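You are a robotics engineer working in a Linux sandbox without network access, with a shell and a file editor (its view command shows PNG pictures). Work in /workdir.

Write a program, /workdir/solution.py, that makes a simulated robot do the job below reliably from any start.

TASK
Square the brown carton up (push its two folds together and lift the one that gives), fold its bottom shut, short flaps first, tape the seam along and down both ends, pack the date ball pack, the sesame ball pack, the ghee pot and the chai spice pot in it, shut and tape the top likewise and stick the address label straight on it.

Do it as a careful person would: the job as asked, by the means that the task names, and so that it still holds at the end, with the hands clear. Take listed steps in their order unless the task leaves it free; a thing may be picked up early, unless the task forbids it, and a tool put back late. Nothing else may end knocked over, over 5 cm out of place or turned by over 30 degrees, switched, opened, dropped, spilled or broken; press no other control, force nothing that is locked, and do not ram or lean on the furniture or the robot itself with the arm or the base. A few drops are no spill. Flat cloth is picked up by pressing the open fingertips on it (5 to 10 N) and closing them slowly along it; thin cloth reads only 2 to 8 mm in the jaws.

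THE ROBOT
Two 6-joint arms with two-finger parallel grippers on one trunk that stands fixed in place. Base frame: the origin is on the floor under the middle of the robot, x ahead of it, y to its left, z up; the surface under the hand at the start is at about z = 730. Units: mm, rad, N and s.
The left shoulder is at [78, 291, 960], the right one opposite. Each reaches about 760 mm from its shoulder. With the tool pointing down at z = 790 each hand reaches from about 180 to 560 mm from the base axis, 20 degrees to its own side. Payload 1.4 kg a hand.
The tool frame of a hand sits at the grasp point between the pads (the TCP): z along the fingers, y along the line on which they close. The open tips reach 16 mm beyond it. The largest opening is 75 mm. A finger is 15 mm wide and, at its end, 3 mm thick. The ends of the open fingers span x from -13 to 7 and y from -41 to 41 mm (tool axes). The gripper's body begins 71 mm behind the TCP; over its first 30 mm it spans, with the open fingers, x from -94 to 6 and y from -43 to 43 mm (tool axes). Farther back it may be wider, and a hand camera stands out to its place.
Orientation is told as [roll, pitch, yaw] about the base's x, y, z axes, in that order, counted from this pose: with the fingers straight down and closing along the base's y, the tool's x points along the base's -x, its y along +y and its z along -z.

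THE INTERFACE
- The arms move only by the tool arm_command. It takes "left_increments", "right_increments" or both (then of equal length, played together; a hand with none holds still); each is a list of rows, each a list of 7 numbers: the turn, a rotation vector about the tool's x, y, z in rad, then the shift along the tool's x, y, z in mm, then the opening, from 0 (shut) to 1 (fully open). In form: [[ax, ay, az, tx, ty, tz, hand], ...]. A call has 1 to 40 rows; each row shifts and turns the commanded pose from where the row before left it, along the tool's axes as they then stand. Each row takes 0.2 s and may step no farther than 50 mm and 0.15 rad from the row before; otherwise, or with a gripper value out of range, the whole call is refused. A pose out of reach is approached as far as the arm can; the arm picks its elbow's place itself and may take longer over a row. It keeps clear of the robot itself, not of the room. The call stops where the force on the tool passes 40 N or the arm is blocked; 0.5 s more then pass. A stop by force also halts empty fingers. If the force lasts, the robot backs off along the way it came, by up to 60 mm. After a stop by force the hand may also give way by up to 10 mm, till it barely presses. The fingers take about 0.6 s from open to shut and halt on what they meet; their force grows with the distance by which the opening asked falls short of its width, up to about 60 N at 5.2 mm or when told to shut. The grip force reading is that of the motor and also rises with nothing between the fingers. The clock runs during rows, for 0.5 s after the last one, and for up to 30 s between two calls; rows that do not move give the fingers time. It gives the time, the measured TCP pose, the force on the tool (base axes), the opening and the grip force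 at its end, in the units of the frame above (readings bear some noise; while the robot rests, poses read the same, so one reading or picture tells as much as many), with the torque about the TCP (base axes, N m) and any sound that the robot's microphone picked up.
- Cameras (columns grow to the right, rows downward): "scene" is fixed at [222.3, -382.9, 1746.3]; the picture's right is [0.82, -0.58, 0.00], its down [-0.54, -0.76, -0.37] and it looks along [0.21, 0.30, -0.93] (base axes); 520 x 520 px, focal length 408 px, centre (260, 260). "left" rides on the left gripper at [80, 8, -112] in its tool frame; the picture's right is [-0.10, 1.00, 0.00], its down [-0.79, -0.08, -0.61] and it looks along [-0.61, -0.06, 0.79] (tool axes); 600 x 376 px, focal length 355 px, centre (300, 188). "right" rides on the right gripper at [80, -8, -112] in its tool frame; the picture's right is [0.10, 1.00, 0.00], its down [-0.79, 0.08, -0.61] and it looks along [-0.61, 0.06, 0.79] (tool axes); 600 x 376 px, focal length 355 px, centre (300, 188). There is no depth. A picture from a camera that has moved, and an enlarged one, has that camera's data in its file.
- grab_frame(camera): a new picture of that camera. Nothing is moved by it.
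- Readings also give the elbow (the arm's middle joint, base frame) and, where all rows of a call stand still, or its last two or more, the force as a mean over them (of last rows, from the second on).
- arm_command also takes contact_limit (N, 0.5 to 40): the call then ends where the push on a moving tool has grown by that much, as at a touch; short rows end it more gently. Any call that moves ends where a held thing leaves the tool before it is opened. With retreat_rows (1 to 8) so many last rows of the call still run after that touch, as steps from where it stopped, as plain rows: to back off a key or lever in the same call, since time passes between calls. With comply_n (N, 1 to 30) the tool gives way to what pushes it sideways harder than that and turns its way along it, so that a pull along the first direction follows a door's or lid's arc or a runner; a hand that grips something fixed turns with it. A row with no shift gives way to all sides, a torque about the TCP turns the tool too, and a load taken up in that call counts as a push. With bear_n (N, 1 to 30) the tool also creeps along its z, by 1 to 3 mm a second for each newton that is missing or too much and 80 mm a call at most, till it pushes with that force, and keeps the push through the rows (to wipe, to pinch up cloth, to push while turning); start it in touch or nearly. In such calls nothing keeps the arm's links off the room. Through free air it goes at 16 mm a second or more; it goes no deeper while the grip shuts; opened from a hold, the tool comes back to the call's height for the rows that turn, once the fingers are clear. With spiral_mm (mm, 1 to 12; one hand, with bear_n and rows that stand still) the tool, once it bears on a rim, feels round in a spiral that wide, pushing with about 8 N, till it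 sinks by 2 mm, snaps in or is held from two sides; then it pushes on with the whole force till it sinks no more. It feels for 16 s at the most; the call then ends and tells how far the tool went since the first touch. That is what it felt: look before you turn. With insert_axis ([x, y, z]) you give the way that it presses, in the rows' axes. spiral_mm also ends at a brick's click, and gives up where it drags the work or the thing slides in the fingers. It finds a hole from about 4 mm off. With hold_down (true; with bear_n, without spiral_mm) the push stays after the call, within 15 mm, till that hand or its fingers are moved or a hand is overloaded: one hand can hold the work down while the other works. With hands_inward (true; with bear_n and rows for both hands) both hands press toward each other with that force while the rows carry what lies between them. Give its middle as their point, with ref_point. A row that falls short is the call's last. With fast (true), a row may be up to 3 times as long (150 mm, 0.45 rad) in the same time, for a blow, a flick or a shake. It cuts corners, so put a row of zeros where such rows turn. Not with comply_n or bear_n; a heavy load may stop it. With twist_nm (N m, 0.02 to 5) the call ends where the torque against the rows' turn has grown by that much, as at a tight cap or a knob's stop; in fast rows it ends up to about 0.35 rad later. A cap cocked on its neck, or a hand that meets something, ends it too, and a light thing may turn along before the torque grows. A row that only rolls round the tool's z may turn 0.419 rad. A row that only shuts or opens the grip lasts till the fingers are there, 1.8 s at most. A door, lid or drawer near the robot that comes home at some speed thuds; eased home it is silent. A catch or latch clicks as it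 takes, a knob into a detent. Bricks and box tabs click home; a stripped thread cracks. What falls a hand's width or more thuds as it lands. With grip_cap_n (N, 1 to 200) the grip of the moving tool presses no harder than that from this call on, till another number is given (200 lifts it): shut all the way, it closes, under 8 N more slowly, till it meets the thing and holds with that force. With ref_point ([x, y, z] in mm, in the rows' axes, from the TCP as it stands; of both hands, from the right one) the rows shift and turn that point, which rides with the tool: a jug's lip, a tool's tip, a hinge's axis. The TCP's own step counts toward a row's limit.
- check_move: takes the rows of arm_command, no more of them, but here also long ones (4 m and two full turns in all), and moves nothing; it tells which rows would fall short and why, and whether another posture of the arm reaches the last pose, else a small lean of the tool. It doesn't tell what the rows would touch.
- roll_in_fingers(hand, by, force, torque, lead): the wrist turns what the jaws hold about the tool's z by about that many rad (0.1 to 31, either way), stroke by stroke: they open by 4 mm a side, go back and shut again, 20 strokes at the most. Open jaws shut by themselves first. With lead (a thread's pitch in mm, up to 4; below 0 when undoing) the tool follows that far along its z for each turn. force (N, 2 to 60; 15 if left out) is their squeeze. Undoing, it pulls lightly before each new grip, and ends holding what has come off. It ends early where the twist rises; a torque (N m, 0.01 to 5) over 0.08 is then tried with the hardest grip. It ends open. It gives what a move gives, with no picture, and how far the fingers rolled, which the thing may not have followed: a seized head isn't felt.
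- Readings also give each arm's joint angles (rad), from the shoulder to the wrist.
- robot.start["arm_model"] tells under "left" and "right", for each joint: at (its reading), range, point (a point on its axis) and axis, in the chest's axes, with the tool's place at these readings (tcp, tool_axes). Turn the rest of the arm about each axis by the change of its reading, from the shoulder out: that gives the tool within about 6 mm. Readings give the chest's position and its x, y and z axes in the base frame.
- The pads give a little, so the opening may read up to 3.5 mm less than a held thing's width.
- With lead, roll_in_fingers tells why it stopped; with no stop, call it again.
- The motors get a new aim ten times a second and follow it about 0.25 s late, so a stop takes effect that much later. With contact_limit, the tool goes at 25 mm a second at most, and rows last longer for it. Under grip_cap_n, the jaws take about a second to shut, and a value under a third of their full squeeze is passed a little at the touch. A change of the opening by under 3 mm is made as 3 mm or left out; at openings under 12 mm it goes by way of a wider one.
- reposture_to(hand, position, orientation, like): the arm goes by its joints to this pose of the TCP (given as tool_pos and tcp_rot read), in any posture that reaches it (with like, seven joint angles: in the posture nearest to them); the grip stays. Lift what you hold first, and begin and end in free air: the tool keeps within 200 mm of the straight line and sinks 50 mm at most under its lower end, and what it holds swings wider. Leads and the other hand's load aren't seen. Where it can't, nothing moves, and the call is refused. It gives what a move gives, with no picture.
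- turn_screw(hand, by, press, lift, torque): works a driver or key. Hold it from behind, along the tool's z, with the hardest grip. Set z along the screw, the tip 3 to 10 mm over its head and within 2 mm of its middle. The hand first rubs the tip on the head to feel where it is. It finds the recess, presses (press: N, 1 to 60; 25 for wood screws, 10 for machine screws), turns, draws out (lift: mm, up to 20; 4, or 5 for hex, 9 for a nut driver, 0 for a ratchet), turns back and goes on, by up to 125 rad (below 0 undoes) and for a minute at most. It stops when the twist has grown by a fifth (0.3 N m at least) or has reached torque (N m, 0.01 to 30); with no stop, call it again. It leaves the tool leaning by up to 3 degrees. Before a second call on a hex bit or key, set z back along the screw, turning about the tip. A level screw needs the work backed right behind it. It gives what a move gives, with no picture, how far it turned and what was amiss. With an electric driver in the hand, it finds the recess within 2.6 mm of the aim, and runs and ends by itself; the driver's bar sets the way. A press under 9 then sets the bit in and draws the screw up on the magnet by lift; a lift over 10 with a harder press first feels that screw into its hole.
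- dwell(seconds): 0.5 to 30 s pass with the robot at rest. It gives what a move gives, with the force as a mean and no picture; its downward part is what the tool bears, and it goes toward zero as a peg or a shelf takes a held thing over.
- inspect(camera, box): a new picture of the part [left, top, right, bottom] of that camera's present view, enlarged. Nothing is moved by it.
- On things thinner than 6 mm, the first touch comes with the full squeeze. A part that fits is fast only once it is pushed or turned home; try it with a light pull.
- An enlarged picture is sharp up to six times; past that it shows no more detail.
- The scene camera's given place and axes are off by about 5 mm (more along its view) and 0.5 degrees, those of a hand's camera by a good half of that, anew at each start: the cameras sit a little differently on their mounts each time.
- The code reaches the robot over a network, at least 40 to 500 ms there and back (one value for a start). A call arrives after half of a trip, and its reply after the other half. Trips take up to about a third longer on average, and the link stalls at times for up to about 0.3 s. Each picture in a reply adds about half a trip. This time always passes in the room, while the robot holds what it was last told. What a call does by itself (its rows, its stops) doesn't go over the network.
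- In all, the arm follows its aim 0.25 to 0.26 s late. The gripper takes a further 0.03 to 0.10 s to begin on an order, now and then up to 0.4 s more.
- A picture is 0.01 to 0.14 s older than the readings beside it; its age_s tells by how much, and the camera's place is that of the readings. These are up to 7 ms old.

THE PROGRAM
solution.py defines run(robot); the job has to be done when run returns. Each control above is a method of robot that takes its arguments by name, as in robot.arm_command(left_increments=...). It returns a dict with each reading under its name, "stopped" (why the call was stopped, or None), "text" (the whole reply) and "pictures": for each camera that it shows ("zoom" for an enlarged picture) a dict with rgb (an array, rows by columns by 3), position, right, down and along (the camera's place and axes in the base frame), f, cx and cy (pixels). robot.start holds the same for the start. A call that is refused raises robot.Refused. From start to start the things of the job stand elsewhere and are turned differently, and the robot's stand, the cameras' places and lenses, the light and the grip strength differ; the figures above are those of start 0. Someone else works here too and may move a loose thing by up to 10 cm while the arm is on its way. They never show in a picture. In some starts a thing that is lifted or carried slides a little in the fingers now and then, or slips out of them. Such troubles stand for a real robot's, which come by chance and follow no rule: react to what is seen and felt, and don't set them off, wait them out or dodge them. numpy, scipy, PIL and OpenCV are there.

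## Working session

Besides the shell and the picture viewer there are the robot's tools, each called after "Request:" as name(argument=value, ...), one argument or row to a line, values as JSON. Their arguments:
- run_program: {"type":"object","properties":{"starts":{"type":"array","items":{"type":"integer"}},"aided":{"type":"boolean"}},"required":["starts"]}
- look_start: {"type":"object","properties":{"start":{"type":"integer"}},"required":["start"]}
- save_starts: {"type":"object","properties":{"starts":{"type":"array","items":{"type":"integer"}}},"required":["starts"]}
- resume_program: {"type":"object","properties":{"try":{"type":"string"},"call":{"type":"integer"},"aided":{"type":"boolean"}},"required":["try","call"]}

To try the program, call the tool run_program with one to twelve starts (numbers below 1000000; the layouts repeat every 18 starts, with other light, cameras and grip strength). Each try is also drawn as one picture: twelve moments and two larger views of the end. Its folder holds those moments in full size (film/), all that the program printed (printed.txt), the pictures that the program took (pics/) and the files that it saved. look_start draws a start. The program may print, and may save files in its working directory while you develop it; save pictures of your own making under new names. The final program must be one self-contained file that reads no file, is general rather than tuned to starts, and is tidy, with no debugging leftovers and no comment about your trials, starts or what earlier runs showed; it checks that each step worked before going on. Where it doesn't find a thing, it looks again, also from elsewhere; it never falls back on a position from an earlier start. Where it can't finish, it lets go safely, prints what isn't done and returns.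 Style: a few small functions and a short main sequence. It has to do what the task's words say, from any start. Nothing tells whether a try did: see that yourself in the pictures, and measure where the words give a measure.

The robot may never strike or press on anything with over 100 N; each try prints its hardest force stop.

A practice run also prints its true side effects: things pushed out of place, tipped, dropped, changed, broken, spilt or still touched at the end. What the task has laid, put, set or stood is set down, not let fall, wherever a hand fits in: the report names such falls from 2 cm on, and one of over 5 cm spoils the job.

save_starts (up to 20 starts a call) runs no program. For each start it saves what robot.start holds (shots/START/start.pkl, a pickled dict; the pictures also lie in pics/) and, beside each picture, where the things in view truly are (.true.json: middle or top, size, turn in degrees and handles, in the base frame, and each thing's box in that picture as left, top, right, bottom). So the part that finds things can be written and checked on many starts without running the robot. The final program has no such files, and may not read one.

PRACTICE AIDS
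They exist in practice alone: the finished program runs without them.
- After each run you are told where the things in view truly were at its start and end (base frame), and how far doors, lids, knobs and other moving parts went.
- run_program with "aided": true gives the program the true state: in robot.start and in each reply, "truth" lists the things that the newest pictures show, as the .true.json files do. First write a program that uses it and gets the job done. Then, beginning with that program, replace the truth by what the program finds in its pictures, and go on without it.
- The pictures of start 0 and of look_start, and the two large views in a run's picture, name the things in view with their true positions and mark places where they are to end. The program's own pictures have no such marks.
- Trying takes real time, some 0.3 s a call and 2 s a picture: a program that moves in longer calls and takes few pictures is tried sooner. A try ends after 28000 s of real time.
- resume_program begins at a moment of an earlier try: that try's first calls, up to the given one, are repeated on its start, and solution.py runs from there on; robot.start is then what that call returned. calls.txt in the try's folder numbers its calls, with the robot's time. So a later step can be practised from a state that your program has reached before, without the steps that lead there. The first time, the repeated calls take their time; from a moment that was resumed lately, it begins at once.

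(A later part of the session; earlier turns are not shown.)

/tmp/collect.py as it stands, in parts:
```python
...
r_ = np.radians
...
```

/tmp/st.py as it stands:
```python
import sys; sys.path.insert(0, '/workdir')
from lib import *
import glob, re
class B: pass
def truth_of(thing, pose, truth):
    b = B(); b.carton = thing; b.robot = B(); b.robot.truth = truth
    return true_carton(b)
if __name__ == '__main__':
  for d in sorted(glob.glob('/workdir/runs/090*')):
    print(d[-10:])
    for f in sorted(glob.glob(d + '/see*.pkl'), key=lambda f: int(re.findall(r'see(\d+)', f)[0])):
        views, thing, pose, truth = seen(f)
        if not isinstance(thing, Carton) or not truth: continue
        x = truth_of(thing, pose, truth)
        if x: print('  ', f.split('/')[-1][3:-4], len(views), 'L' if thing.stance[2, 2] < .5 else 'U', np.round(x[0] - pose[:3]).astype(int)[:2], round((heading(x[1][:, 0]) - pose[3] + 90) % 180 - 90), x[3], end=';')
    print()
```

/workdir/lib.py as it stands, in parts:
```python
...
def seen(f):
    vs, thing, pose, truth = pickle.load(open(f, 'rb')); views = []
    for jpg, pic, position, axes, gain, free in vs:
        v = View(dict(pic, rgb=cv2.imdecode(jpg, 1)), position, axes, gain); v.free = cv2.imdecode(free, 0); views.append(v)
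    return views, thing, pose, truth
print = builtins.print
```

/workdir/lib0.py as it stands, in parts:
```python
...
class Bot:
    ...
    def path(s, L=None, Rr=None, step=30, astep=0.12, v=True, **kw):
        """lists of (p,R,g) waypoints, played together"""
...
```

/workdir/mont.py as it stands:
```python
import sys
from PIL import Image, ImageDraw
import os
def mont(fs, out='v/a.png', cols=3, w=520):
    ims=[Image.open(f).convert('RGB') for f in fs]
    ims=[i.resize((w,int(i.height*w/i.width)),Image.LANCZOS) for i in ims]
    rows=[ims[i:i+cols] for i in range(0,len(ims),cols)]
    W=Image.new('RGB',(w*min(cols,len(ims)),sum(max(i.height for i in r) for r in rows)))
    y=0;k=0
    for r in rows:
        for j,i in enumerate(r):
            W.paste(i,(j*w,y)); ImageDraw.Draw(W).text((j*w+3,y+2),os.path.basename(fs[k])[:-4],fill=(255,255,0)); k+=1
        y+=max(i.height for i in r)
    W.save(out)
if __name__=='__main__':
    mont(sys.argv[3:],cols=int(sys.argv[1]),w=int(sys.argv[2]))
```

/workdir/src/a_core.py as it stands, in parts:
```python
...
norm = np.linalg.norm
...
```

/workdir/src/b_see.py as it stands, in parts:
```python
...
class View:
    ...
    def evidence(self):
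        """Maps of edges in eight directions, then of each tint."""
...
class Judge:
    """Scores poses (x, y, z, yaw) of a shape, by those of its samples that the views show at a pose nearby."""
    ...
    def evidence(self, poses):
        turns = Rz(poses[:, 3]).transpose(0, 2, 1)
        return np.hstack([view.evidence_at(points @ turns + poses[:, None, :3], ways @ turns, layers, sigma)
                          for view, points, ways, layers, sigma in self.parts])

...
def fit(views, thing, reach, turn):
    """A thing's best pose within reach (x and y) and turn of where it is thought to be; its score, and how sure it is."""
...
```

```bash
cd /workdir && cat src/i_pack.py src/j_label.py src/k_main.py src/z_dev.py
```

```text
# ---------------------------------------------------------------- packing

FLOOR = -44


def stow_ways(bot, thing, at, turn, xs, y, floor, yaws):
    """Down between the flaps, leaning as the hand needs room; at the end the thing is almost level."""
    carton, ways = bot.carton, []
    length, width, height = thing.size
    boxes = bot.boxes('carton', 'table', thing.name) + carton.boxes()[:8]
    for h in (130 - floor + 15, 110 - floor * .75, 75 - floor * .5, 40 - floor * .25, 25, 0):
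        free = h / 160
        leans = np.linspace(-1, 1, 5)
        x, dy, lean, pitch, yaw = grid(xs, (0, -y * free / 2), leans * (13 + 12 * free), leans * (450 / length + 4 + 22 * free), yaws)
        axes = carton.axes @ Rx(lean) @ Ry(pitch) @ Rz(yaw)
        low = abs(axes[:, 2]) @ thing.size / 2
        centres = carton.centre + np.column_stack([x, y + dy, floor + low + h]) @ carton.axes.T
        ways.append(dict(p=centres + axes @ at, turns=axes @ turn, boxes=boxes, grip=(width + 3) / 75,
                         cost=(low - height / 2) / (4 if h == 0 else 40)))
    return ways


def plan_packing(bot, thing, side, floor):
    """The hold that serves both to take a thing and to stow it."""
    left, plans = bot.left, []
    length, width, height = thing.size
    round_ = length == width
    left.use(np.zeros(3))
    for tilt in ((0, 15, 30, 42) if round_ else (25, 32, 39, 46)):
        turn = Ry(-tilt) @ DOWN
        at = np.array([0 if round_ else length / 2 - 14, 0, height / 2 - 19]) - turn @ TIP * [not round_, 0, 1]
        axes = thing.axes @ Rz(np.arange(0, 360, 15 if round_ else 180))
        take = [dict(p=thing.centre + axes @ at + h * EZ, turns=axes @ turn, grip=(width + 20) / 75, boxes=bot.boxes(thing.name, 'board'))
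                for h in (60, 0)]
        cost = orient(left, take, steady=50)
        hold(left, thing, at, turn)
        stow = stow_ways(bot, thing, at, turn, (0, 20, 40) if round_ else (-22, -12, 0), 32 * side, floor,
                         range(0, 360, 20) if round_ else (176, 180, 184))
        plans.append((cost + orient(left, stow), take, stow, (at, turn)))
        let_go(left)
    return min(plans, key=lambda plan: plan[0])[1:]


def pack(bot, name):
    """The packs go side by side on the floor, the pots on them."""
    left, carton, thing, number = bot.left, bot.carton, bot.things[name], GOODS.index(name)
    floor, width, chosen = FLOOR + 38 * (number > 1), thing.size[1], {}

    def plan():
        take, chosen['stow'], chosen['hold'] = plan_packing(bot, thing, (1, -1)[number % 2], floor)
        return {left: take}
    bot.follow({left: approach(bot, thing, plan)[left][1:]}, 1.5, 12)
    stow, (at, turn) = chosen['stow'], chosen['hold']
    bot.jaws(left, 0, 18)
    if abs(left.opening - width) > 5:
        raise Failed(f'the {name} is not in the fingers')
    del bot.things[name]
    hold(left, thing, at, turn)
    bot.go(left, 15, p=left.goal[0] + 70 * EZ)
    bot.travel(left, stow[0]['p'], stow[0]['R'])
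    bot.follow({left: [dict(way, grip=0) for way in stow]}, 2.5, 12)
    let_go(left)
    axes = left.goal[1] @ turn.T
    thing.pose = np.r_[(left.goal[0] - axes @ at)[:2], carton.centre[2] + floor + thing.size[2] / 2, heading(axes[:, 0])]
    bot.jaws(left, width + 12)
    bot.follow({left: [dict(p=way['p'], R=way['R']) for way in stow[-2::-1]]}, 5, 12)
    bot.things[name] = thing


def pull_packs(bot):
    """Draw both packs toward the left end, where the hand had no room for them, so that the right flap can fold in."""
    carton, left = bot.carton, bot.left
    left.use(TIP)
    tilt, yaw = grid(range(30, 60, 4), (176, 180, 184))
    boxes = bot.boxes('carton', 'table', *GOODS[:2]) + carton.boxes()[:8]
    stops = ((-90, 150), (-95, 100), (-99, 50), (-101, 5), (-101, -24), (-84, -24), (-68, -24), (-76, -20), (-80, 20), (-85, 80), (-85, 150))
    ways = [dict(p=carton.at(x, 0, z), grip=56 / 75, boxes=boxes) for x, z in stops]
    orient(left, ways, carton.axes @ Rz(yaw) @ Ry(-tilt) @ DOWN)
    bot.start({left: ways})
    bot.follow({left: ways[1:]}, 2.5, 12)
    for name, side in zip(GOODS, (1, -1)):
        bot.things[name].pose = np.append(carton.at(8, 32 * side, FLOOR + 19), carton.pose[3])


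# ---------------------------------------------------------------- the label

PINCHED = 13                 # how far the fingertips reach onto the label's end
LABEL_SIDE = -31             # from the seam to the label's middle


def label_turn(way, pitch, skew, roll):
    """Tool axes for holding a label that runs this way and slopes down by `pitch`; it bends only about its width."""
    return Rz(way) @ Ry(pitch) @ Rz(skew) @ Ry(-90) @ Rz(roll) @ DOWN


def plan_label(bot, label):
    carton, left, plans = bot.carton, bot.left, []
    seam, boxes = -carton.axes[:, 0], bot.boxes()
    end, far = label.centre + (PINCHED - 57) * label.axes[:, 0], carton.at(-52, LABEL_SIDE, HALF_HEIGHT)
    for pitch, skew, roll in zip(*grid((8, 16, 24, 32), range(-60, 16, 15), (90, -90))):
        R = label_turn(label.pose[3], pitch, skew, roll)
        take = [dict(p=end - d * R[:, 2] + h * EZ, R=R, grip=.36, boxes=boxes) for d, h in ((40, 6), (15, 0), (0, 0))]
        R = label_turn(heading(seam), 30, skew, roll)
        lay = [dict(p=far - (114 - PINCHED) * arc(slope, seam, -EZ) + h * EZ, R=R, grip=0, boxes=boxes)
               for slope, h in ((38, 22), (38, 0), (28, 0), (17, 0), (6, 0))]
        cost = pitch / 12 + sum(risk(left.margin(w['p'], w['R']), left.slack(**w)) for w in (take[0], take[-1], lay[0], lay[-1]))
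        plans.append((cost, take, lay))
    return min(plans, key=lambda plan: plan[0])[1:]


def dab(bot, spots):
    """Press the label on with the right fingertips, spot by spot; wiping would drag the carton along."""
    carton, right = bot.carton, bot.right
    right.use(TIP)
    ways = [dict(p=carton.at(x, LABEL_SIDE + y, HALF_HEIGHT + 1 + h), force=-f * EZ, bear=EZ * (f > 0), grip=0,
                 boxes=bot.boxes(), others=bot.other(right)) for x, y in spots for h, f in ((14, 0), (0, 8))]
    orient(right, ways, steady=30)
    bot.travel(right, ways[0]['p'] + 20 * EZ, ways[0]['R'], 0)
    for above, on in zip(ways[::2], ways[1::2]):
        if right.force.any():
            bot.go(right, 6, p=right.goal[0] + 14 * EZ, force=0)
        bot.follow({right: [above]})
        bot.go(right, 5, **on)


def stick_label(bot):
    left, label, chosen = bot.left, bot.things['label'], {}
    label.solids = label.solids[:1]
    left.use(TIP)

    def plan():
        take, chosen['lay'] = plan_label(bot, label)
        return {left: take}
    take, lay = approach(bot, label, plan)[left], chosen['lay']
    bot.follow({left: take[1:]}, 1.5)
    bot.go(left, grip=0)
    bot.move({left: [dict(p=take[-1]['p'] + h * EZ - d * label.axes[:, 0]) for d, h in ((3, 20), (12, 50), (25, 95))]}, 5)
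    left.held = np.array([(*(TIP + (d * label.axes @ Ry(10)[:, 0]) @ take[0]['R']), 30) for d in (30, 60, 85)])
    bot.start({left: lay})
    let_go(left)
    bot.follow({left: lay[1:]}, 2, 5)
    dab(bot, [(-42, 0), (-10, 0)])
    bot.go(left, p=left.goal[0] + 6 * EZ, grip=12 / 75)
    bot.follow({left: [dict(p=left.goal[0] - d * left.goal[1][:, 2]) for d in (15, 30, 45)]}, 3, 4)
    bot.park(left)
    back_off(bot, bot.right, by=20)
    dab(bot, [(20, 0), (46, 24), (46, -24), (0, -24), (-42, -24), (-42, 24), (0, 24)])
    back_off(bot, bot.right)
    bot.park()


# ---------------------------------------------------------------- the job

def relook(bot):
    bot.park()
    return locate(bot, bot.carton)


SHUT = [('fold the short flaps', fold_short_flaps), ('look', relook), ('fold the near flap', fold_near_flap), ('fold the far flap', fold_far_flap),
        ('look', relook), ('straighten', straighten), ('tape', tape_seam), ('look', relook)]
STEPS = [('find the things', survey), ('clear gun', clear_gun), ('square the carton', square), ('turn gun', turn_gun), ('choose', choose_station), ('lay ready', lay_ready),
         ('crease left', lambda bot: crease_short_flap(bot, bot.left)), ('crease right', lambda bot: crease_short_flap(bot, bot.right)),
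         ('stand up', stand_up), *SHUT, ('turn over', turn_over), ('straighten', straighten),
         *((name, functools.partial(pack, name=name)) for name in GOODS[:2]), ('pull', pull_packs),
         *((name, functools.partial(pack, name=name)) for name in GOODS[2:]), *SHUT, ('gun back', return_gun), ('look', relook), ('label', stick_label)]


# ================================================================ development harness
import sys, types, pickle, time, traceback, glob, json
from PIL import Image
np.set_printoptions(precision=1, suppress=True, linewidth=200)
DRY, VERBOSE = False, 1
LOG = {'m': 9, 's': 999}
import builtins


def print(*a, loud=False):
    if DRY or loud: builtins.print(*a)
    if not DRY:
        with open('log.txt', 'a') as f: builtins.print(*a, file=f)


class Proxy:
    def __init__(s, robot):
        s.robot, s.start, s.n, s.Refused, s.truth, s.last = robot, robot.start, 0, robot.Refused, robot.start.get('truth'), robot.start
        s.known = {t['name']: t for t in s.truth or []}

    def __getattr__(s, name):
        def call(**k):
            r = getattr(s.robot, name)(**k); s.n += 1
            if r.get('pictures'):
                s.truth = r.get('truth'); s.known.update({t['name']: t for t in s.truth or []})
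            if name == 'arm_command':
                s.last = r
                for l in r['text'].split('\n'):
                    if l and not l.startswith(('clock', 'left_', 'right_', 'chest', 'left joints', 'right joints', 'stops so far')) and l.strip() != 'heard: rip':
                        print('  !!', s.n, l[:150])
            return r
        return call


def register():
    m = types.ModuleType('sol'); m.__dict__.update(globals()); sys.modules['sol'] = m
    mine = Bot.__module__
    for v in list(globals().values()):
        if isinstance(v, type) and v.__module__ == mine: v.__module__ = 'sol'


def keep(bot, k):
    d = {k: v for k, v in bot.__dict__.items() if k not in ('robot', 'views')}
    pickle.dump((d, bot.robot.n, k), open(f'ck{k}.pkl', 'wb'))


def restore(robot, f):
    bot = Bot.__new__(Bot); d, n, k = pickle.load(open('/workdir/runs/' + f, 'rb'))
    bot.__dict__.update(d); bot.robot = Proxy(robot); bot.robot.n = n
    if 'carton' in bot.things and not isinstance(bot.carton, Carton): bot.carton.__dict__.setdefault('angle', 2)
    return bot, k


def told(R):
    z = R[:, 2]; return f'tilt {np.degrees(np.arccos(-z[2])):.0f} az {heading(z):.0f} yaw {np.degrees(Rotation.from_matrix(R @ DOWN).as_euler("xyz")[2]):.0f}'


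def show(bot, *arms, tag=''):
    for a in arms:
        p, R = a.pose(); print('   ', bot.robot.n, tag, a.hand[0], p, 'e', p - a.goal[0], np.degrees(rotvec(R @ a.goal[1].T)), 'F', a.felt(), 'o', a.opening)


def report(arm, ways):
    for w in ways:
        print('   ', arm.hand[0], w['p'], told(w['R']), f"m {arm.margin(w['p'], w['R'], w.get('force', np.zeros(3))):.2f} s {arm.slack(**w):.0f}")


def marked(bot, v):
    im = np.ascontiguousarray(v.picture['rgb']).copy()
    for a in bot.arms:
        tcp, R = a.tool()
        for s in (1, -1):
            P = tcp + np.array([(x, s * (a.opening / 2 + y), z) for x, y, z in ((5, 7, -8), (3, 3, 16), (-9, 3, 16), (-32, 7, -8))]) @ R.T
            if ((P - v.position) @ v.axes[:, 2]).min() > 20: cv2.polylines(im, [np.int32(v.project(P) * 16)], False, (0, 255, 255), 1, cv2.LINE_AA, 4)
    return im


def peek(bot, name=None, P=None, size=520):
    if DRY: return
    P = np.array(P if P is not None else bot.carton.centre + 30 * EZ if 'carton' in bot.things else (450, -150, 800), float)
    v = View(bot.scene, *bot.scene_camera(bot.scene)); (x, y), k = v.project(P), size / 2 * v.scale(P)
    p = bot.robot.inspect(camera='scene', box=[int(max(0, x - k)), int(max(0, y - k)), int(min(520, x + k)), int(min(520, y + k))])['pictures']['zoom']
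    if name: Image.fromarray(marked(bot, View(p, *bot.scene_camera(p)))).save(name + '.png')
    state(bot, name or '')


def handpic(bot, arm, name):
    if not DRY: Image.fromarray(marked(bot, bot.hand_view(arm))).save(name + '.png')


def true_carton(bot):
    c = bot.carton; T = {t['name'][13:]: t for t in bot.robot.truth or [] if t['name'].startswith('brown carton')}
    A, B, F = [], [], []
    for w, (kind, side) in dict(front=(1, -1), back=(1, 1), left=(0, -1), right=(0, 1)).items():
        for e, end in dict(bottom=-1, top=1).items():
            t = T.get(f'{w} {e} flap')
            if t: A.append(np.eye(3)[kind] * side * WALLS[kind] + end * HINGES[kind] * EZ); B.append(t['pivot']); F.append((A[-1], t['now']))
        t = T.get(f'{w} wall' if w != 'front' else '')
        if t: A.append(np.eye(3)[kind] * side * WALLS[kind]); B.append(t['centre'])
    if len(A) < 4 or np.linalg.svd(np.array(A) - np.mean(A, 0))[1][1] < 20: return
    A, B = np.array(A), np.array(B); best = None
    for m in (1, -1):
        R, res = Rotation.align_vectors(B - B.mean(0), (A - A.mean(0)) * [m, 1, 1])
        res += .01 * norm(B.mean(0) - R.apply(A.mean(0) * [m, 1, 1]) - c.centre)
        if best is None or res < best[0] - 1e-6: best = res, R.as_matrix(), m
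    res, R, m = best; centre = B.mean(0) - R @ (A.mean(0) * [m, 1, 1])
    S = np.diag(np.sign(np.diag(R.T @ c.axes))); S[1, 1] = S[0, 0] * S[2, 2]; angles = {}
    for a, now in F:
        v = S @ (a * [m, 1, 1]); kind = int(v[1] != 0); angles[int(np.sign(v[2])), kind, int(np.sign(v[kind]))] = now
    return centre, R @ S, angles, T.get('left wall', T.get('right wall', {})).get('now')


def state(bot, tag=''):
    if DRY or not bot.robot.truth or 'carton' not in bot.things: return
    if not isinstance(bot.carton, Carton):
        print('  T', bot.robot.n, tag, [(t['name'][13:17], t.get('now', (t.get('centre'), t.get('yaw')))) for t in bot.robot.truth if t['name'] in ('brown carton', 'brown carton left wall')]); return
    x = true_carton(bot)
    if not x: return
    centre, R, A, wall = x; c = bot.carton
    f = lambda e: ' '.join(f'{A[e, k, s]:.0f}' if (e, k, s) in A else '?' for k in (0, 1) for s in (1, -1))
    o = f'  T {bot.robot.n} {tag} c{np.round(centre).astype(int)} d{np.round((centre - c.centre) @ Rz(c.pose[3])).astype(int)} r{np.round(np.degrees(rotvec(R @ c.axes.T))).astype(int)} w{wall} up[{f(1)}] dn[{f(-1)}]'
    for t in bot.robot.truth:
        if t['name'].endswith(('pack', 'pot', 'address label')) and 'centre' in t:
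            p = (np.array(t['centre']) - centre) @ R
            if abs(p[0]) < 130 and abs(p[1]) < 90 and abs(p[2]) < 100:
                o += f"\n       {t['name'][:5]} {np.round(p).astype(int)} y{round((t['yaw'] - heading(R[:, 0]) + 45) % 90 - 45)} t{t['tilt']}"
    print(o)


def wrap(name, owner=None):
    def deco(f):
        old = getattr(owner, name) if owner else globals()[name]
        new = functools.wraps(old)(lambda *a, **k: f(old, *a, **k))
        setattr(owner, name, new) if owner else globals().__setitem__(name, new)
    return deco


@wrap('glance')
def _(old, bot, shapes, arms, reach, turn):
    if DRY:
        bot.things[shapes[0].name] = DRYPICK(shapes); bot.views = []; return True
    before = shapes[0].pose; LOG['fits'] = []; r = old(bot, shapes, arms, reach, turn)
    k = int(np.argmax([f[1] for f in LOG['fits']])); pose, score, sure = LOG['fits'][k]; thing = shapes[k]
    o = f'  see {bot.robot.n} {thing.name[:6]} sure {sure:.1f} {np.round(pose).astype(int)} moved {np.round(pose - before).astype(int)}'
    if len(shapes) > 1: o += f" best {k} {getattr(thing, 'angle', '')} of {[round(float(f[1])) for f in LOG['fits']]}"
    t = [t for t in bot.robot.known.values() if t['name'] in (thing.name, 'address ' + thing.name, 'order ' + thing.name) and 'centre' in t]
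    if t and thing.name != 'leaflet': o += f" true-seen {np.round(t[0]['centre'] - pose[:3]).astype(int)} {(t[0]['yaw'] - pose[3] + 45) % 90 - 45:.0f}"
    if VERBOSE > 0 or not r: print(o + ('' if r else ' NOT FOUND'))
    if thing.name == 'carton' and VERBOSE > 0: state(bot)
    tiles = []
    pickle.dump(([(cv2.imencode('.jpg', v.picture['rgb'], [1, 97])[1], {k: v.picture[k] for k in ('f', 'cx', 'cy')}, v.position, v.axes, v.gain, cv2.imencode('.png', v.free)[1]) for v in bot.views], thing, pose, bot.robot.truth), open(f'see{bot.robot.n}.pkl', 'wb'))
    for v in bot.views:
        im = np.ascontiguousarray(v.picture['rgb']).copy(); im[v.free == 0] //= 2
        for corners, _ in thing.faces:
            P = corners @ Rz(pose[3]).T + pose[:3]
            if ((P - v.position) @ v.axes[:, 2]).min() > 20: cv2.polylines(im, [np.int32(v.project(P) * 16)], True, (0, 255, 0), 1, cv2.LINE_AA, 4)
        tiles.append(cv2.resize(im, (int(im.shape[1] * 400 / im.shape[0]), 400), interpolation=cv2.INTER_AREA))
    Image.fromarray(np.hstack(tiles)).save(f"fit{bot.robot.n}.jpg", quality=88)
    return r


def DRYPICK(shapes):
    return shapes[-2] if hasattr(shapes[0], 'angle') and len(shapes) > 1 else shapes[0]


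@wrap('fit')
def _(old, views, thing, reach, turn):
    LOG.setdefault('fits', []).append(old(views, thing, reach, turn))
    return LOG['fits'][-1]


@wrap('adjust')
def _(old, bot, prints, matches):
    r = old(bot, prints, matches); print('  cal', [len(m) for m in matches.values()], f'rms {r:.2f}')
    for a in bot.arms: print('     ', np.degrees(a.errors[:6]), a.errors[6:9], np.degrees(a.errors[9:11]))
    return r


@wrap('move', Bot)
def _(old, bot, plans, *a, **k):
    for arm, ways in plans.items():
        for w in ways:
            if 'R' in w and 'p' in w:
                m = float(arm.margin(w['p'], w['R'], w.get('force', arm.force) * np.ones(3)))
                if m < LOG['m']: LOG['m'], LOG['mw'] = m, arm.hand[0] + str(np.round(w['p']).astype(int))
                if 'boxes' in w:
                    s = float(arm.slack(**dict(w, force=w.get('force', arm.force) * np.ones(3))))
                    if s < LOG['s']: LOG['s'], LOG['sw'] = s, arm.hand[0] + str(np.round(w['p']).astype(int))
    r = old(bot, plans, *a, **k)
    if VERBOSE > 1: show(bot, *plans)
    return r


@wrap('route')
def _(old, arm, p, R, boxes, others):
    ways = old(arm, p, R, boxes, others); at, turn = (np.array([w[k] for w in ways]) for k in 'pR'); balls = arm.balls(at, turn)
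    g = np.minimum(gaps(balls, boxes).min(-1), gaps(balls, (), others).min(-1) + 25)[:-1]
    if len(g) and g.min() < LOG.get('g', 999): LOG['g'], LOG['gw'] = g.min(), arm.hand[0] + str(np.round(at[g.argmin()]).astype(int))
    return ways


def steps(robot, first=0, last=99, ck=None, pics=True, before=None):
    register()
    bot, first = restore(robot, ck) if ck else (Bot(Proxy(robot)), first)
    LOG['n'] = lambda: bot
    if before: before(bot)
    for k, (name, step) in list(enumerate(STEPS))[first:last + 1]:
        keep(bot, k); LOG.update(m=9, s=999, g=999, mw='', sw='', gw=''); t, n = time.process_time(), bot.robot.n
        try:
            step(bot); ok = True
        except Failed as e:
            print('  FAILED', e, [f'{f.name}:{f.lineno}' for f in traceback.extract_tb(e.__traceback__) if f.name not in ('<lambda>', '_')][1:], 'step', k, loud=True); ok = False
            show(bot, *bot.arms)
        except Exception:
            print(traceback.format_exc()[-700:], loud=True); ok = False
        flag = '<<<' if LOG['m'] < .03 or LOG['s'] < -6 or LOG['g'] < 3 else ''
        if VERBOSE >= 0 or flag or not ok:
            print(f"#{k} {name} @{n} t{bot.robot.last.get('clock', 0):.0f} cpu {time.process_time() - t:.0f} m {LOG['m']:.2f}{LOG['mw'] * int(LOG['m'] < .06)} s {LOG['s']:.0f}{LOG['sw'] * int(LOG['s'] < 0)} g {LOG['g']:.0f}{LOG['gw'] * int(LOG['g'] < 10)} {flag}",
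                  *([f'rips {bot.heard.count("rip")} snaps {bot.heard.count("snap")}'] if 'tape' in name else []))
        if (pics and name not in ('look', 'choose', 'straighten')) or not ok: peek(bot, f's{k}')
        if not ok: break
    else:
        keep(bot, k + 1); print('END', k + 1, '@', bot.robot.n, loud=True)
    return bot
```

```bash
cd /workdir; cat dry.py dry2.py lib.py ed.py; ls runs | tail -20; df -h . | tail -1
```

```text
"""Dry run of the steps against an ideal robot; no physics.  dry.py first-last layouts..."""
import sys, pickle, numpy as np, os, time
os.chdir('/workdir'); import glob; src = ''.join(open(f).read() for f in sorted(glob.glob('src/[a-z]_*.py'))); LAY = pickle.load(open('v/lay.pkl', 'rb'))
first, last = map(int, sys.argv[1].split('-'))
for N in map(int, sys.argv[2:]):
    os.makedirs(f'/tmp/dry/{N}', exist_ok=True); os.chdir(f'/tmp/dry/{N}')
    G = {'__name__': 'dry'}; exec(compile(src, '/workdir/solution.py', 'exec'), G); G['DRY'] = True; G['VERBOSE'] = int(os.environ.get('V', 0))
    class Fake:
        Refused = KeyError
        def __init__(s): s.start = pickle.load(open(f'/workdir/shots/{N}/start.pkl', 'rb')); s.rows = 0
        def reply(s, **k):
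            bot = G['LOG']['n'](); r = dict(s.start); r['text'] = 'clock: 0'; r['stopped'] = None; r['truth'] = None
            s.rows += max([len(v) for n, v in k.items() if 'increments' in n] + [0]) + 4; r['clock'] = round(s.rows * .2)
            for a in bot.arms:
                q = a.motors(*a.goal, a.force)[0]; p, R = G['chain'](a.side, q)[:2]
                r[a.hand + '_joint angles'] = np.insert(q, 2, 0); r[a.hand + '_tool_pos'] = p; r[a.hand + '_tcp_rot'] = G['Rotation'].from_matrix(R @ G['DOWN']).as_euler('xyz')
                w = 0
                for t in bot.things.values():
                    if np.linalg.norm(t.centre - a.goal[0]) < 70 and t.name.endswith(('pack', 'pot', 'gun')): w = 22 if 'gun' in t.name else t.size[1] - 1
                r[a.hand + '_opening'] = max(75 * a.grip, w, getattr(s, a.hand + 'w') if a.mass else 0); s.__dict__[a.hand + 'w'] = r[a.hand + '_opening']
            r['pictures'] = {k: s.start['pictures']['scene'] for k in ('zoom', 'scene', 'left', 'right')}
            return r
        def __getattr__(s, n): return s.reply
    def survey(bot):
        L, g = LAY[N], G
        for t, n in ((g['leaflet'](), 'leaflet'), (g['address_label'](), 'label'), (g['ball_pack'](g['GOODS'][0], 'purple'), 0), (g['ball_pack'](g['GOODS'][1], 'orange'), 0),
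                     (g['flat_carton'](), 'flat carton'), (g['tape_gun'](), 0), (g['order_board'](), 0), (g['pot'](g['GOODS'][2], 'cream', 42, .07), 0), (g['pot'](g['GOODS'][3], 'green', 38, .04), 0)):
            t.pose = np.array(L[n or t.name], float); bot.things[t.name] = t
        bot.gun_home = bot.things['tape gun'].pose; bot.park()
    G['STEPS'][0] = 'survey', survey
    if os.path.exists('/workdir/dry_hooks.py'): exec(open('/workdir/dry_hooks.py').read(), G)
    print('=== layout', N); t = time.time()
    bot = G['steps'](Fake(), 0, last, ck=f'../../tmp/dry/{N}/ck{first}.pkl' if first else None)
    print('station', getattr(bot, 'station', None), 'real', round(time.time() - t))
"""dry2.py RUN first last [hooks]: dry run from a checkpoint of a real run"""
import sys, pickle, numpy as np, os, glob, time
os.chdir('/workdir'); src = ''.join(open(f).read() for f in sorted(glob.glob('src/[a-z]_*.py')))
d = os.path.basename(sorted(glob.glob(f'runs/{sys.argv[1]}*'))[0]); first, last = map(int, sys.argv[2:4]); N = int(d.split('start')[1]) % 18
os.makedirs('/tmp/dry/x', exist_ok=True)
G = {'__name__': 'dry'}; exec(compile(src, '/workdir/solution.py', 'exec'), G); G['DRY'] = True; G['VERBOSE'] = int(os.environ.get('V', 0))
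t = open('dry.py').read(); exec(t[t.index('    class Fake'):t.index('    def survey')].replace('\n    ', '\n')[4:])
if len(sys.argv) > 4: exec(open(sys.argv[4]).read(), G)
os.chdir('/tmp/dry/x')
bot = G['steps'](Fake(), 0, last, ck=f'{d}/ck{first}.pkl', before=G.get('before'))
import os, glob, pickle, sys
os.environ['OMP_NUM_THREADS'] = '1'
src = ''.join(open(f).read() for f in sorted(glob.glob('/workdir/src/[a-z]_*.py')))
exec(compile(src, '/workdir/solution.py', 'exec'), globals())
DRY = True; register()
class _R:
    start = {}; Refused = KeyError
def ck(run, k):
    d = os.path.basename(sorted(glob.glob(f'/workdir/runs/{run}*'))[0]); return restore(_R(), f'{d}/ck{k}.pkl')[0]
def seen(f):
    vs, thing, pose, truth = pickle.load(open(f, 'rb')); views = []
    for jpg, pic, position, axes, gain, free in vs:
        v = View(dict(pic, rgb=cv2.imdecode(jpg, 1)), position, axes, gain); v.free = cv2.imdecode(free, 0); views.append(v)
    return views, thing, pose, truth
print = builtins.print
def sub(f, a, b, n=1):
    f = 'src/' + [x for x in __import__('os').listdir('src') if x.startswith(f + '_')][0]
    s = open(f).read(); assert a in s, (f, a); open(f, 'w').write(s.replace(a, b) if n == 0 else s.replace(a, b, n))
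080_start9
081_start9
082_start13
083_start13
084_start13
085_start13
086_start13
087_start13
088_start0
089_start0
090_start0
090_start12
090_start13
090_start14
090_start15
090_start4
090_start6
090_start9
091_start0
092_start14
/dev/vda        252G  4.1G   78G   5% /
```

```bash
cd /workdir && tail -12 runs/090_start9/log.txt; tail -4 runs/090_start9/calls.txt | cut -c1-300; cat /tmp/fa.py; grep -h '!!' runs/0[789]*/log.txt | sed 's/[0-9.]\+/N/g' | cut -c1-130 | sort | uniq -c | sort -rn | head -20
```

```text
  see 78 board sure 2.0 [428 124 736 -78] moved [ 58   0   0 -78] true-seen [-1 10  0] -0
  see 79 ghee p sure 4.3 [514 110 763   0] moved [144 -14   0   0] true-seen [ 1 -2  0] 12
  see 80 chai s sure 2.4 [495 197 761   0] moved [125  74   0   0] true-seen [ 0 -2  0] 12
#0 find the things @0 t193 cpu 31 m 0.16 s 999 g 19 
  T 81 s0 [('', ([411.0, -243.0, 732.0], -75.0))]
  see 86 tape g sure 2.2 [ 418 -580  759   -3] moved [ 2  2  0 -2]
  !! 91 stopped in row 3 (right hand): the held thing left the tool; the commanded pose is now the measured one
  FAILED a hand is held up ['clear_gun:1428', 'place_gun:1414', 'follow:739'] step 1
    96  l [281.8 406.5 973.1] e [-0.3 -0.5 -0.4] [0.  0.1 0.3] F [ 0.1 -0.2 -0.2] o 0.0
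    96  r [ 397.8 -663.5  795.3] e [ 18.4 -18.4  26.3] [-4.5 -4.9  1. ] F [ -1.6  -0.4 -17.4] o 0.0
#1 clear gun @81 t233 cpu 2 m 0.24 s 999 g 47 
  T 97 s1 [('', ([411.0, -243.0, 732.0], -75.0))]
94 230.3 s arm_command
95 231.8 s arm_command
96 233.1 s arm_command
97 233.3 s inspect
import sys; sys.path.insert(0, '/workdir'); sys.path.insert(0, '/tmp')
from st import *
def score(views, carton, kind, side, a):
    best = -99
    for angle in (a - 5, a - 2, a + 1, a + 4):
        j = Judge(views, [plate_face(carton.plate(1, kind, side, angle))], carton.plates({(1, kind, side): angle}), carton.pose, 3)
        best = max(best, (j.evidence(carton.pose[None]) - .06).sum())
    return best
for d in sorted(glob.glob('/workdir/runs/090*')):
    if d[-2:] in ('13', '14'): continue
    fs = sorted(glob.glob(d + '/see*.pkl'), key=lambda f: int(re.findall(r'see(\d+)', f)[0])); last = None
    for f in fs:
        views, thing, pose, truth = seen(f)
        if not isinstance(thing, Carton) or len(views) > 1: continue
        if thing.angles[-1, 0, 1] > 45: thing.angle = 92.5
        if thing.angles[1, 0, -1] == 36: thing.angle = 85
        thing.pose = pose; p, _, sure = fit(views, thing, 15, 5); thing.pose = p
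        o = f"{d[-2:]} {f.split('/')[-1][3:-4]} "
        for k, cand in ((0, (0, 36, 60, 76, 94)), (1, (0, 51, 90))):
            if k == 0 and thing.angles[1, 1, 1] > 0: continue
            for s in (1, -1): o += f" | {round(thing.angles[1, k, s]):2d}: " + ' '.join(f'{score(views, thing, k, s, a):4.1f}' for a in cand)
        print(o)
     20   !! N stopped in row N (left hand): the arm was blocked (hand on something outside); the commanded pose is now the measured one
     12   !! N heard: rip, rip
      4   !! N stopped in row N (right hand): the arm was blocked (hand on something outside); the commanded pose is now the measured one
      4   !! N heard: snap
      2   !! N stopped in row N (left hand): the arm was blocked; the commanded pose is now the measured one
      1   !! N stopped in row N (right hand): the held thing left the tool; the commanded pose is now the measured one
      1   !! N stopped in row N (left hand): the force on the tool passed its limit at N N (the readings are from after the stop); the com
      1   !! N heard: snap, rip
      1   !! N heard: rip, rip, rip
```

```bash
cd /workdir && sed -n 84,97p runs/090_start9/calls.txt | cut -c1-200; ls runs/090_start9 runs/090_start9/film | head -50; python3 mont.py 2 500 runs/090_start9/fit86.jpg runs/090_start9/s1.png; grep -n "see\|#" runs/090_start15/log.txt | tail -12
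```

```text
84 215.2 s arm_command
85 215.4 s inspect
86 215.6 s grab_frame
87 219.6 s arm_command
88 220.9 s arm_command
89 222.3 s arm_command
90 224.4 s arm_command
91 226.0 s arm_command
92 227.3 s arm_command
93 229.0 s arm_command
94 230.3 s arm_command
95 231.8 s arm_command
96 233.1 s arm_command
97 233.3 s inspect
runs/090_start9:
calls.txt
ck0.pkl
ck1.pkl
film
film.png
fit3.jpg
fit4.jpg
fit5.jpg
fit6.jpg
fit72.jpg
fit73.jpg
fit74.jpg
fit75.jpg
fit76.jpg
fit77.jpg
fit78.jpg
fit79.jpg
fit80.jpg
fit86.jpg
log.txt
pics
printed.txt
s0.png
s1.png
see3.pkl
see4.pkl
see5.pkl
see6.pkl
see72.pkl
see73.pkl
see74.pkl
see75.pkl
see76.pkl
see77.pkl
see78.pkl
see79.pkl
see80.pkl
see86.pkl
solution.py

runs/090_start9/film:
00_0s.png
01_15s.png
02_45s.png
03_59s.png
04_74s.png
05_97s.png
06_113s.png
07_137s.png
78:  see 567 carton sure 2.1 [457 -92 782 138] moved [7 8 0 2]
79:#17 turn over @539 t1191 cpu 13 m 0.18 s 8 g 23 
80:#18 straighten @568 t1191 cpu 0 m 9.00 s 999 g 999 
81:  see 573 date b sure -0.5 [458 219 761  40] moved [ 56 -64   0   0] true-seen [-58  68   0] 1 NOT FOUND
82:  see 575 date b sure 2.0 [403 284 761  41] moved [0 1 0 0] true-seen [-3  3  0] 0
83:  see 580 date b sure -0.5 [459 219 761  40] moved [ 56 -65   0   0] true-seen [-59  68   0] 1 NOT FOUND
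84:  see 582 date b sure 2.0 [403 284 761  41] moved [0 0 0 0] true-seen [-3  3  0] 0
85:  see 587 date b sure -0.5 [458 219 761  40] moved [ 56 -66   0   0] true-seen [-58  68   0] 1 NOT FOUND
86:  see 589 date b sure 2.0 [403 284 761  41] moved [0 0 0 0] true-seen [-3  3  0] 0
87:  see 594 date b sure -0.5 [459 219 761  40] moved [ 56 -65   0   0] true-seen [-59  68   0] 1 NOT FOUND
88:  see 596 date b sure 2.0 [403 284 761  41] moved [0 0 0 0] true-seen [-3  3  0] 0
92:#19 date ball pack @568 t1242 cpu 17 m 0.18 s 999 g 44 
```

View /workdir/v/a.png

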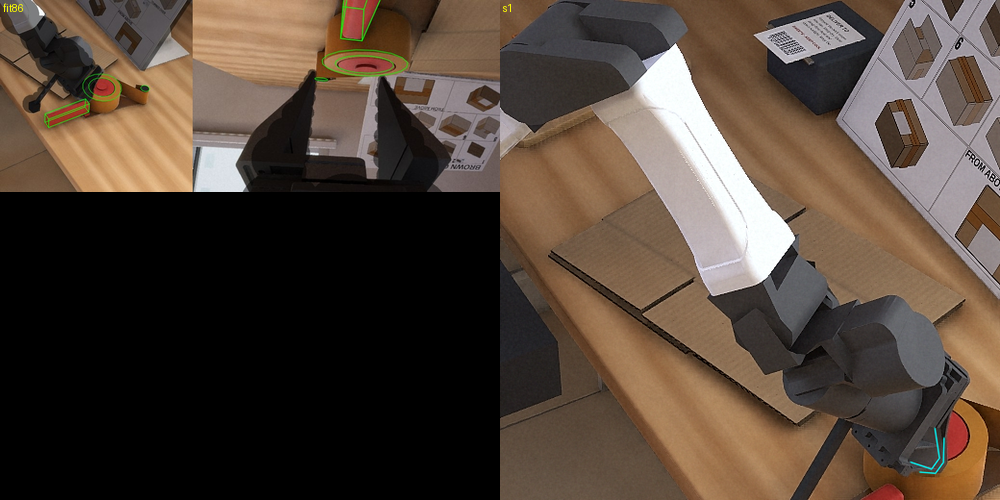

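```bash
cd /workdir && cat > /tmp/tp.py <<'E'
import sys; sys.path.insert(0, '/workdir')
from lib import *
import lib
pen = float(sys.argv[1])
old = Judge.scores
def scores(self, poses):
    layers = np.concatenate([part[3] for part in self.parts])
    def f(some):
        e = self.evidence(some)
        return np.where((layers >= 8) & (e < 0), e * pen, e).sum(1)
    return np.concatenate([f(some) for some in np.array_split(poses, len(poses) // 1500 + 1)])
Judge.scores = scores
o = []
for d in sorted(glob.glob('/workdir/runs/090*')) + sorted(glob.glob('/workdir/runs/076*')):
    for f in sorted(glob.glob(d + '/see*.pkl')):
        views, thing, pose, truth = seen(f)
        if not thing.name.endswith(('pack', 'pot', 'gun')) or len(views) < 2 or not truth: continue
        t = [t for t in truth if t['name'] == thing.name and 'centre' in t]
        if not t: continue
        thing.pose = np.r_[t[0]['centre'][:2], pose[2], pose[3]]
        p, s, sure = fit(views, thing, 110, thing.turn)
        o.append(f'{d[-2:]}{thing.name[:2]} {norm(p[:2] - t[0]["centre"][:2]):.0f}/{sure:.1f}')
print(pen, ' | '.join(o))
E
python3 /tmp/tp.py 1 & python3 /tmp/tp.py 4; wait
```

```text
4.0 15da 5/1.3 | 15da 4/1.2 | 15da 5/1.3 | 15da 5/1.3 | t4da 10/2.4 | t4se 10/2.8 | t4gh 10/3.6 | t4ch 10/2.4
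1.0 15da 90/-0.5 | 15da 90/-0.5 | 15da 90/-0.5 | 15da 90/-0.5 | t4da 10/2.4 | t4se 10/2.8 | t4gh 10/3.6 | t4ch 10/2.4
```

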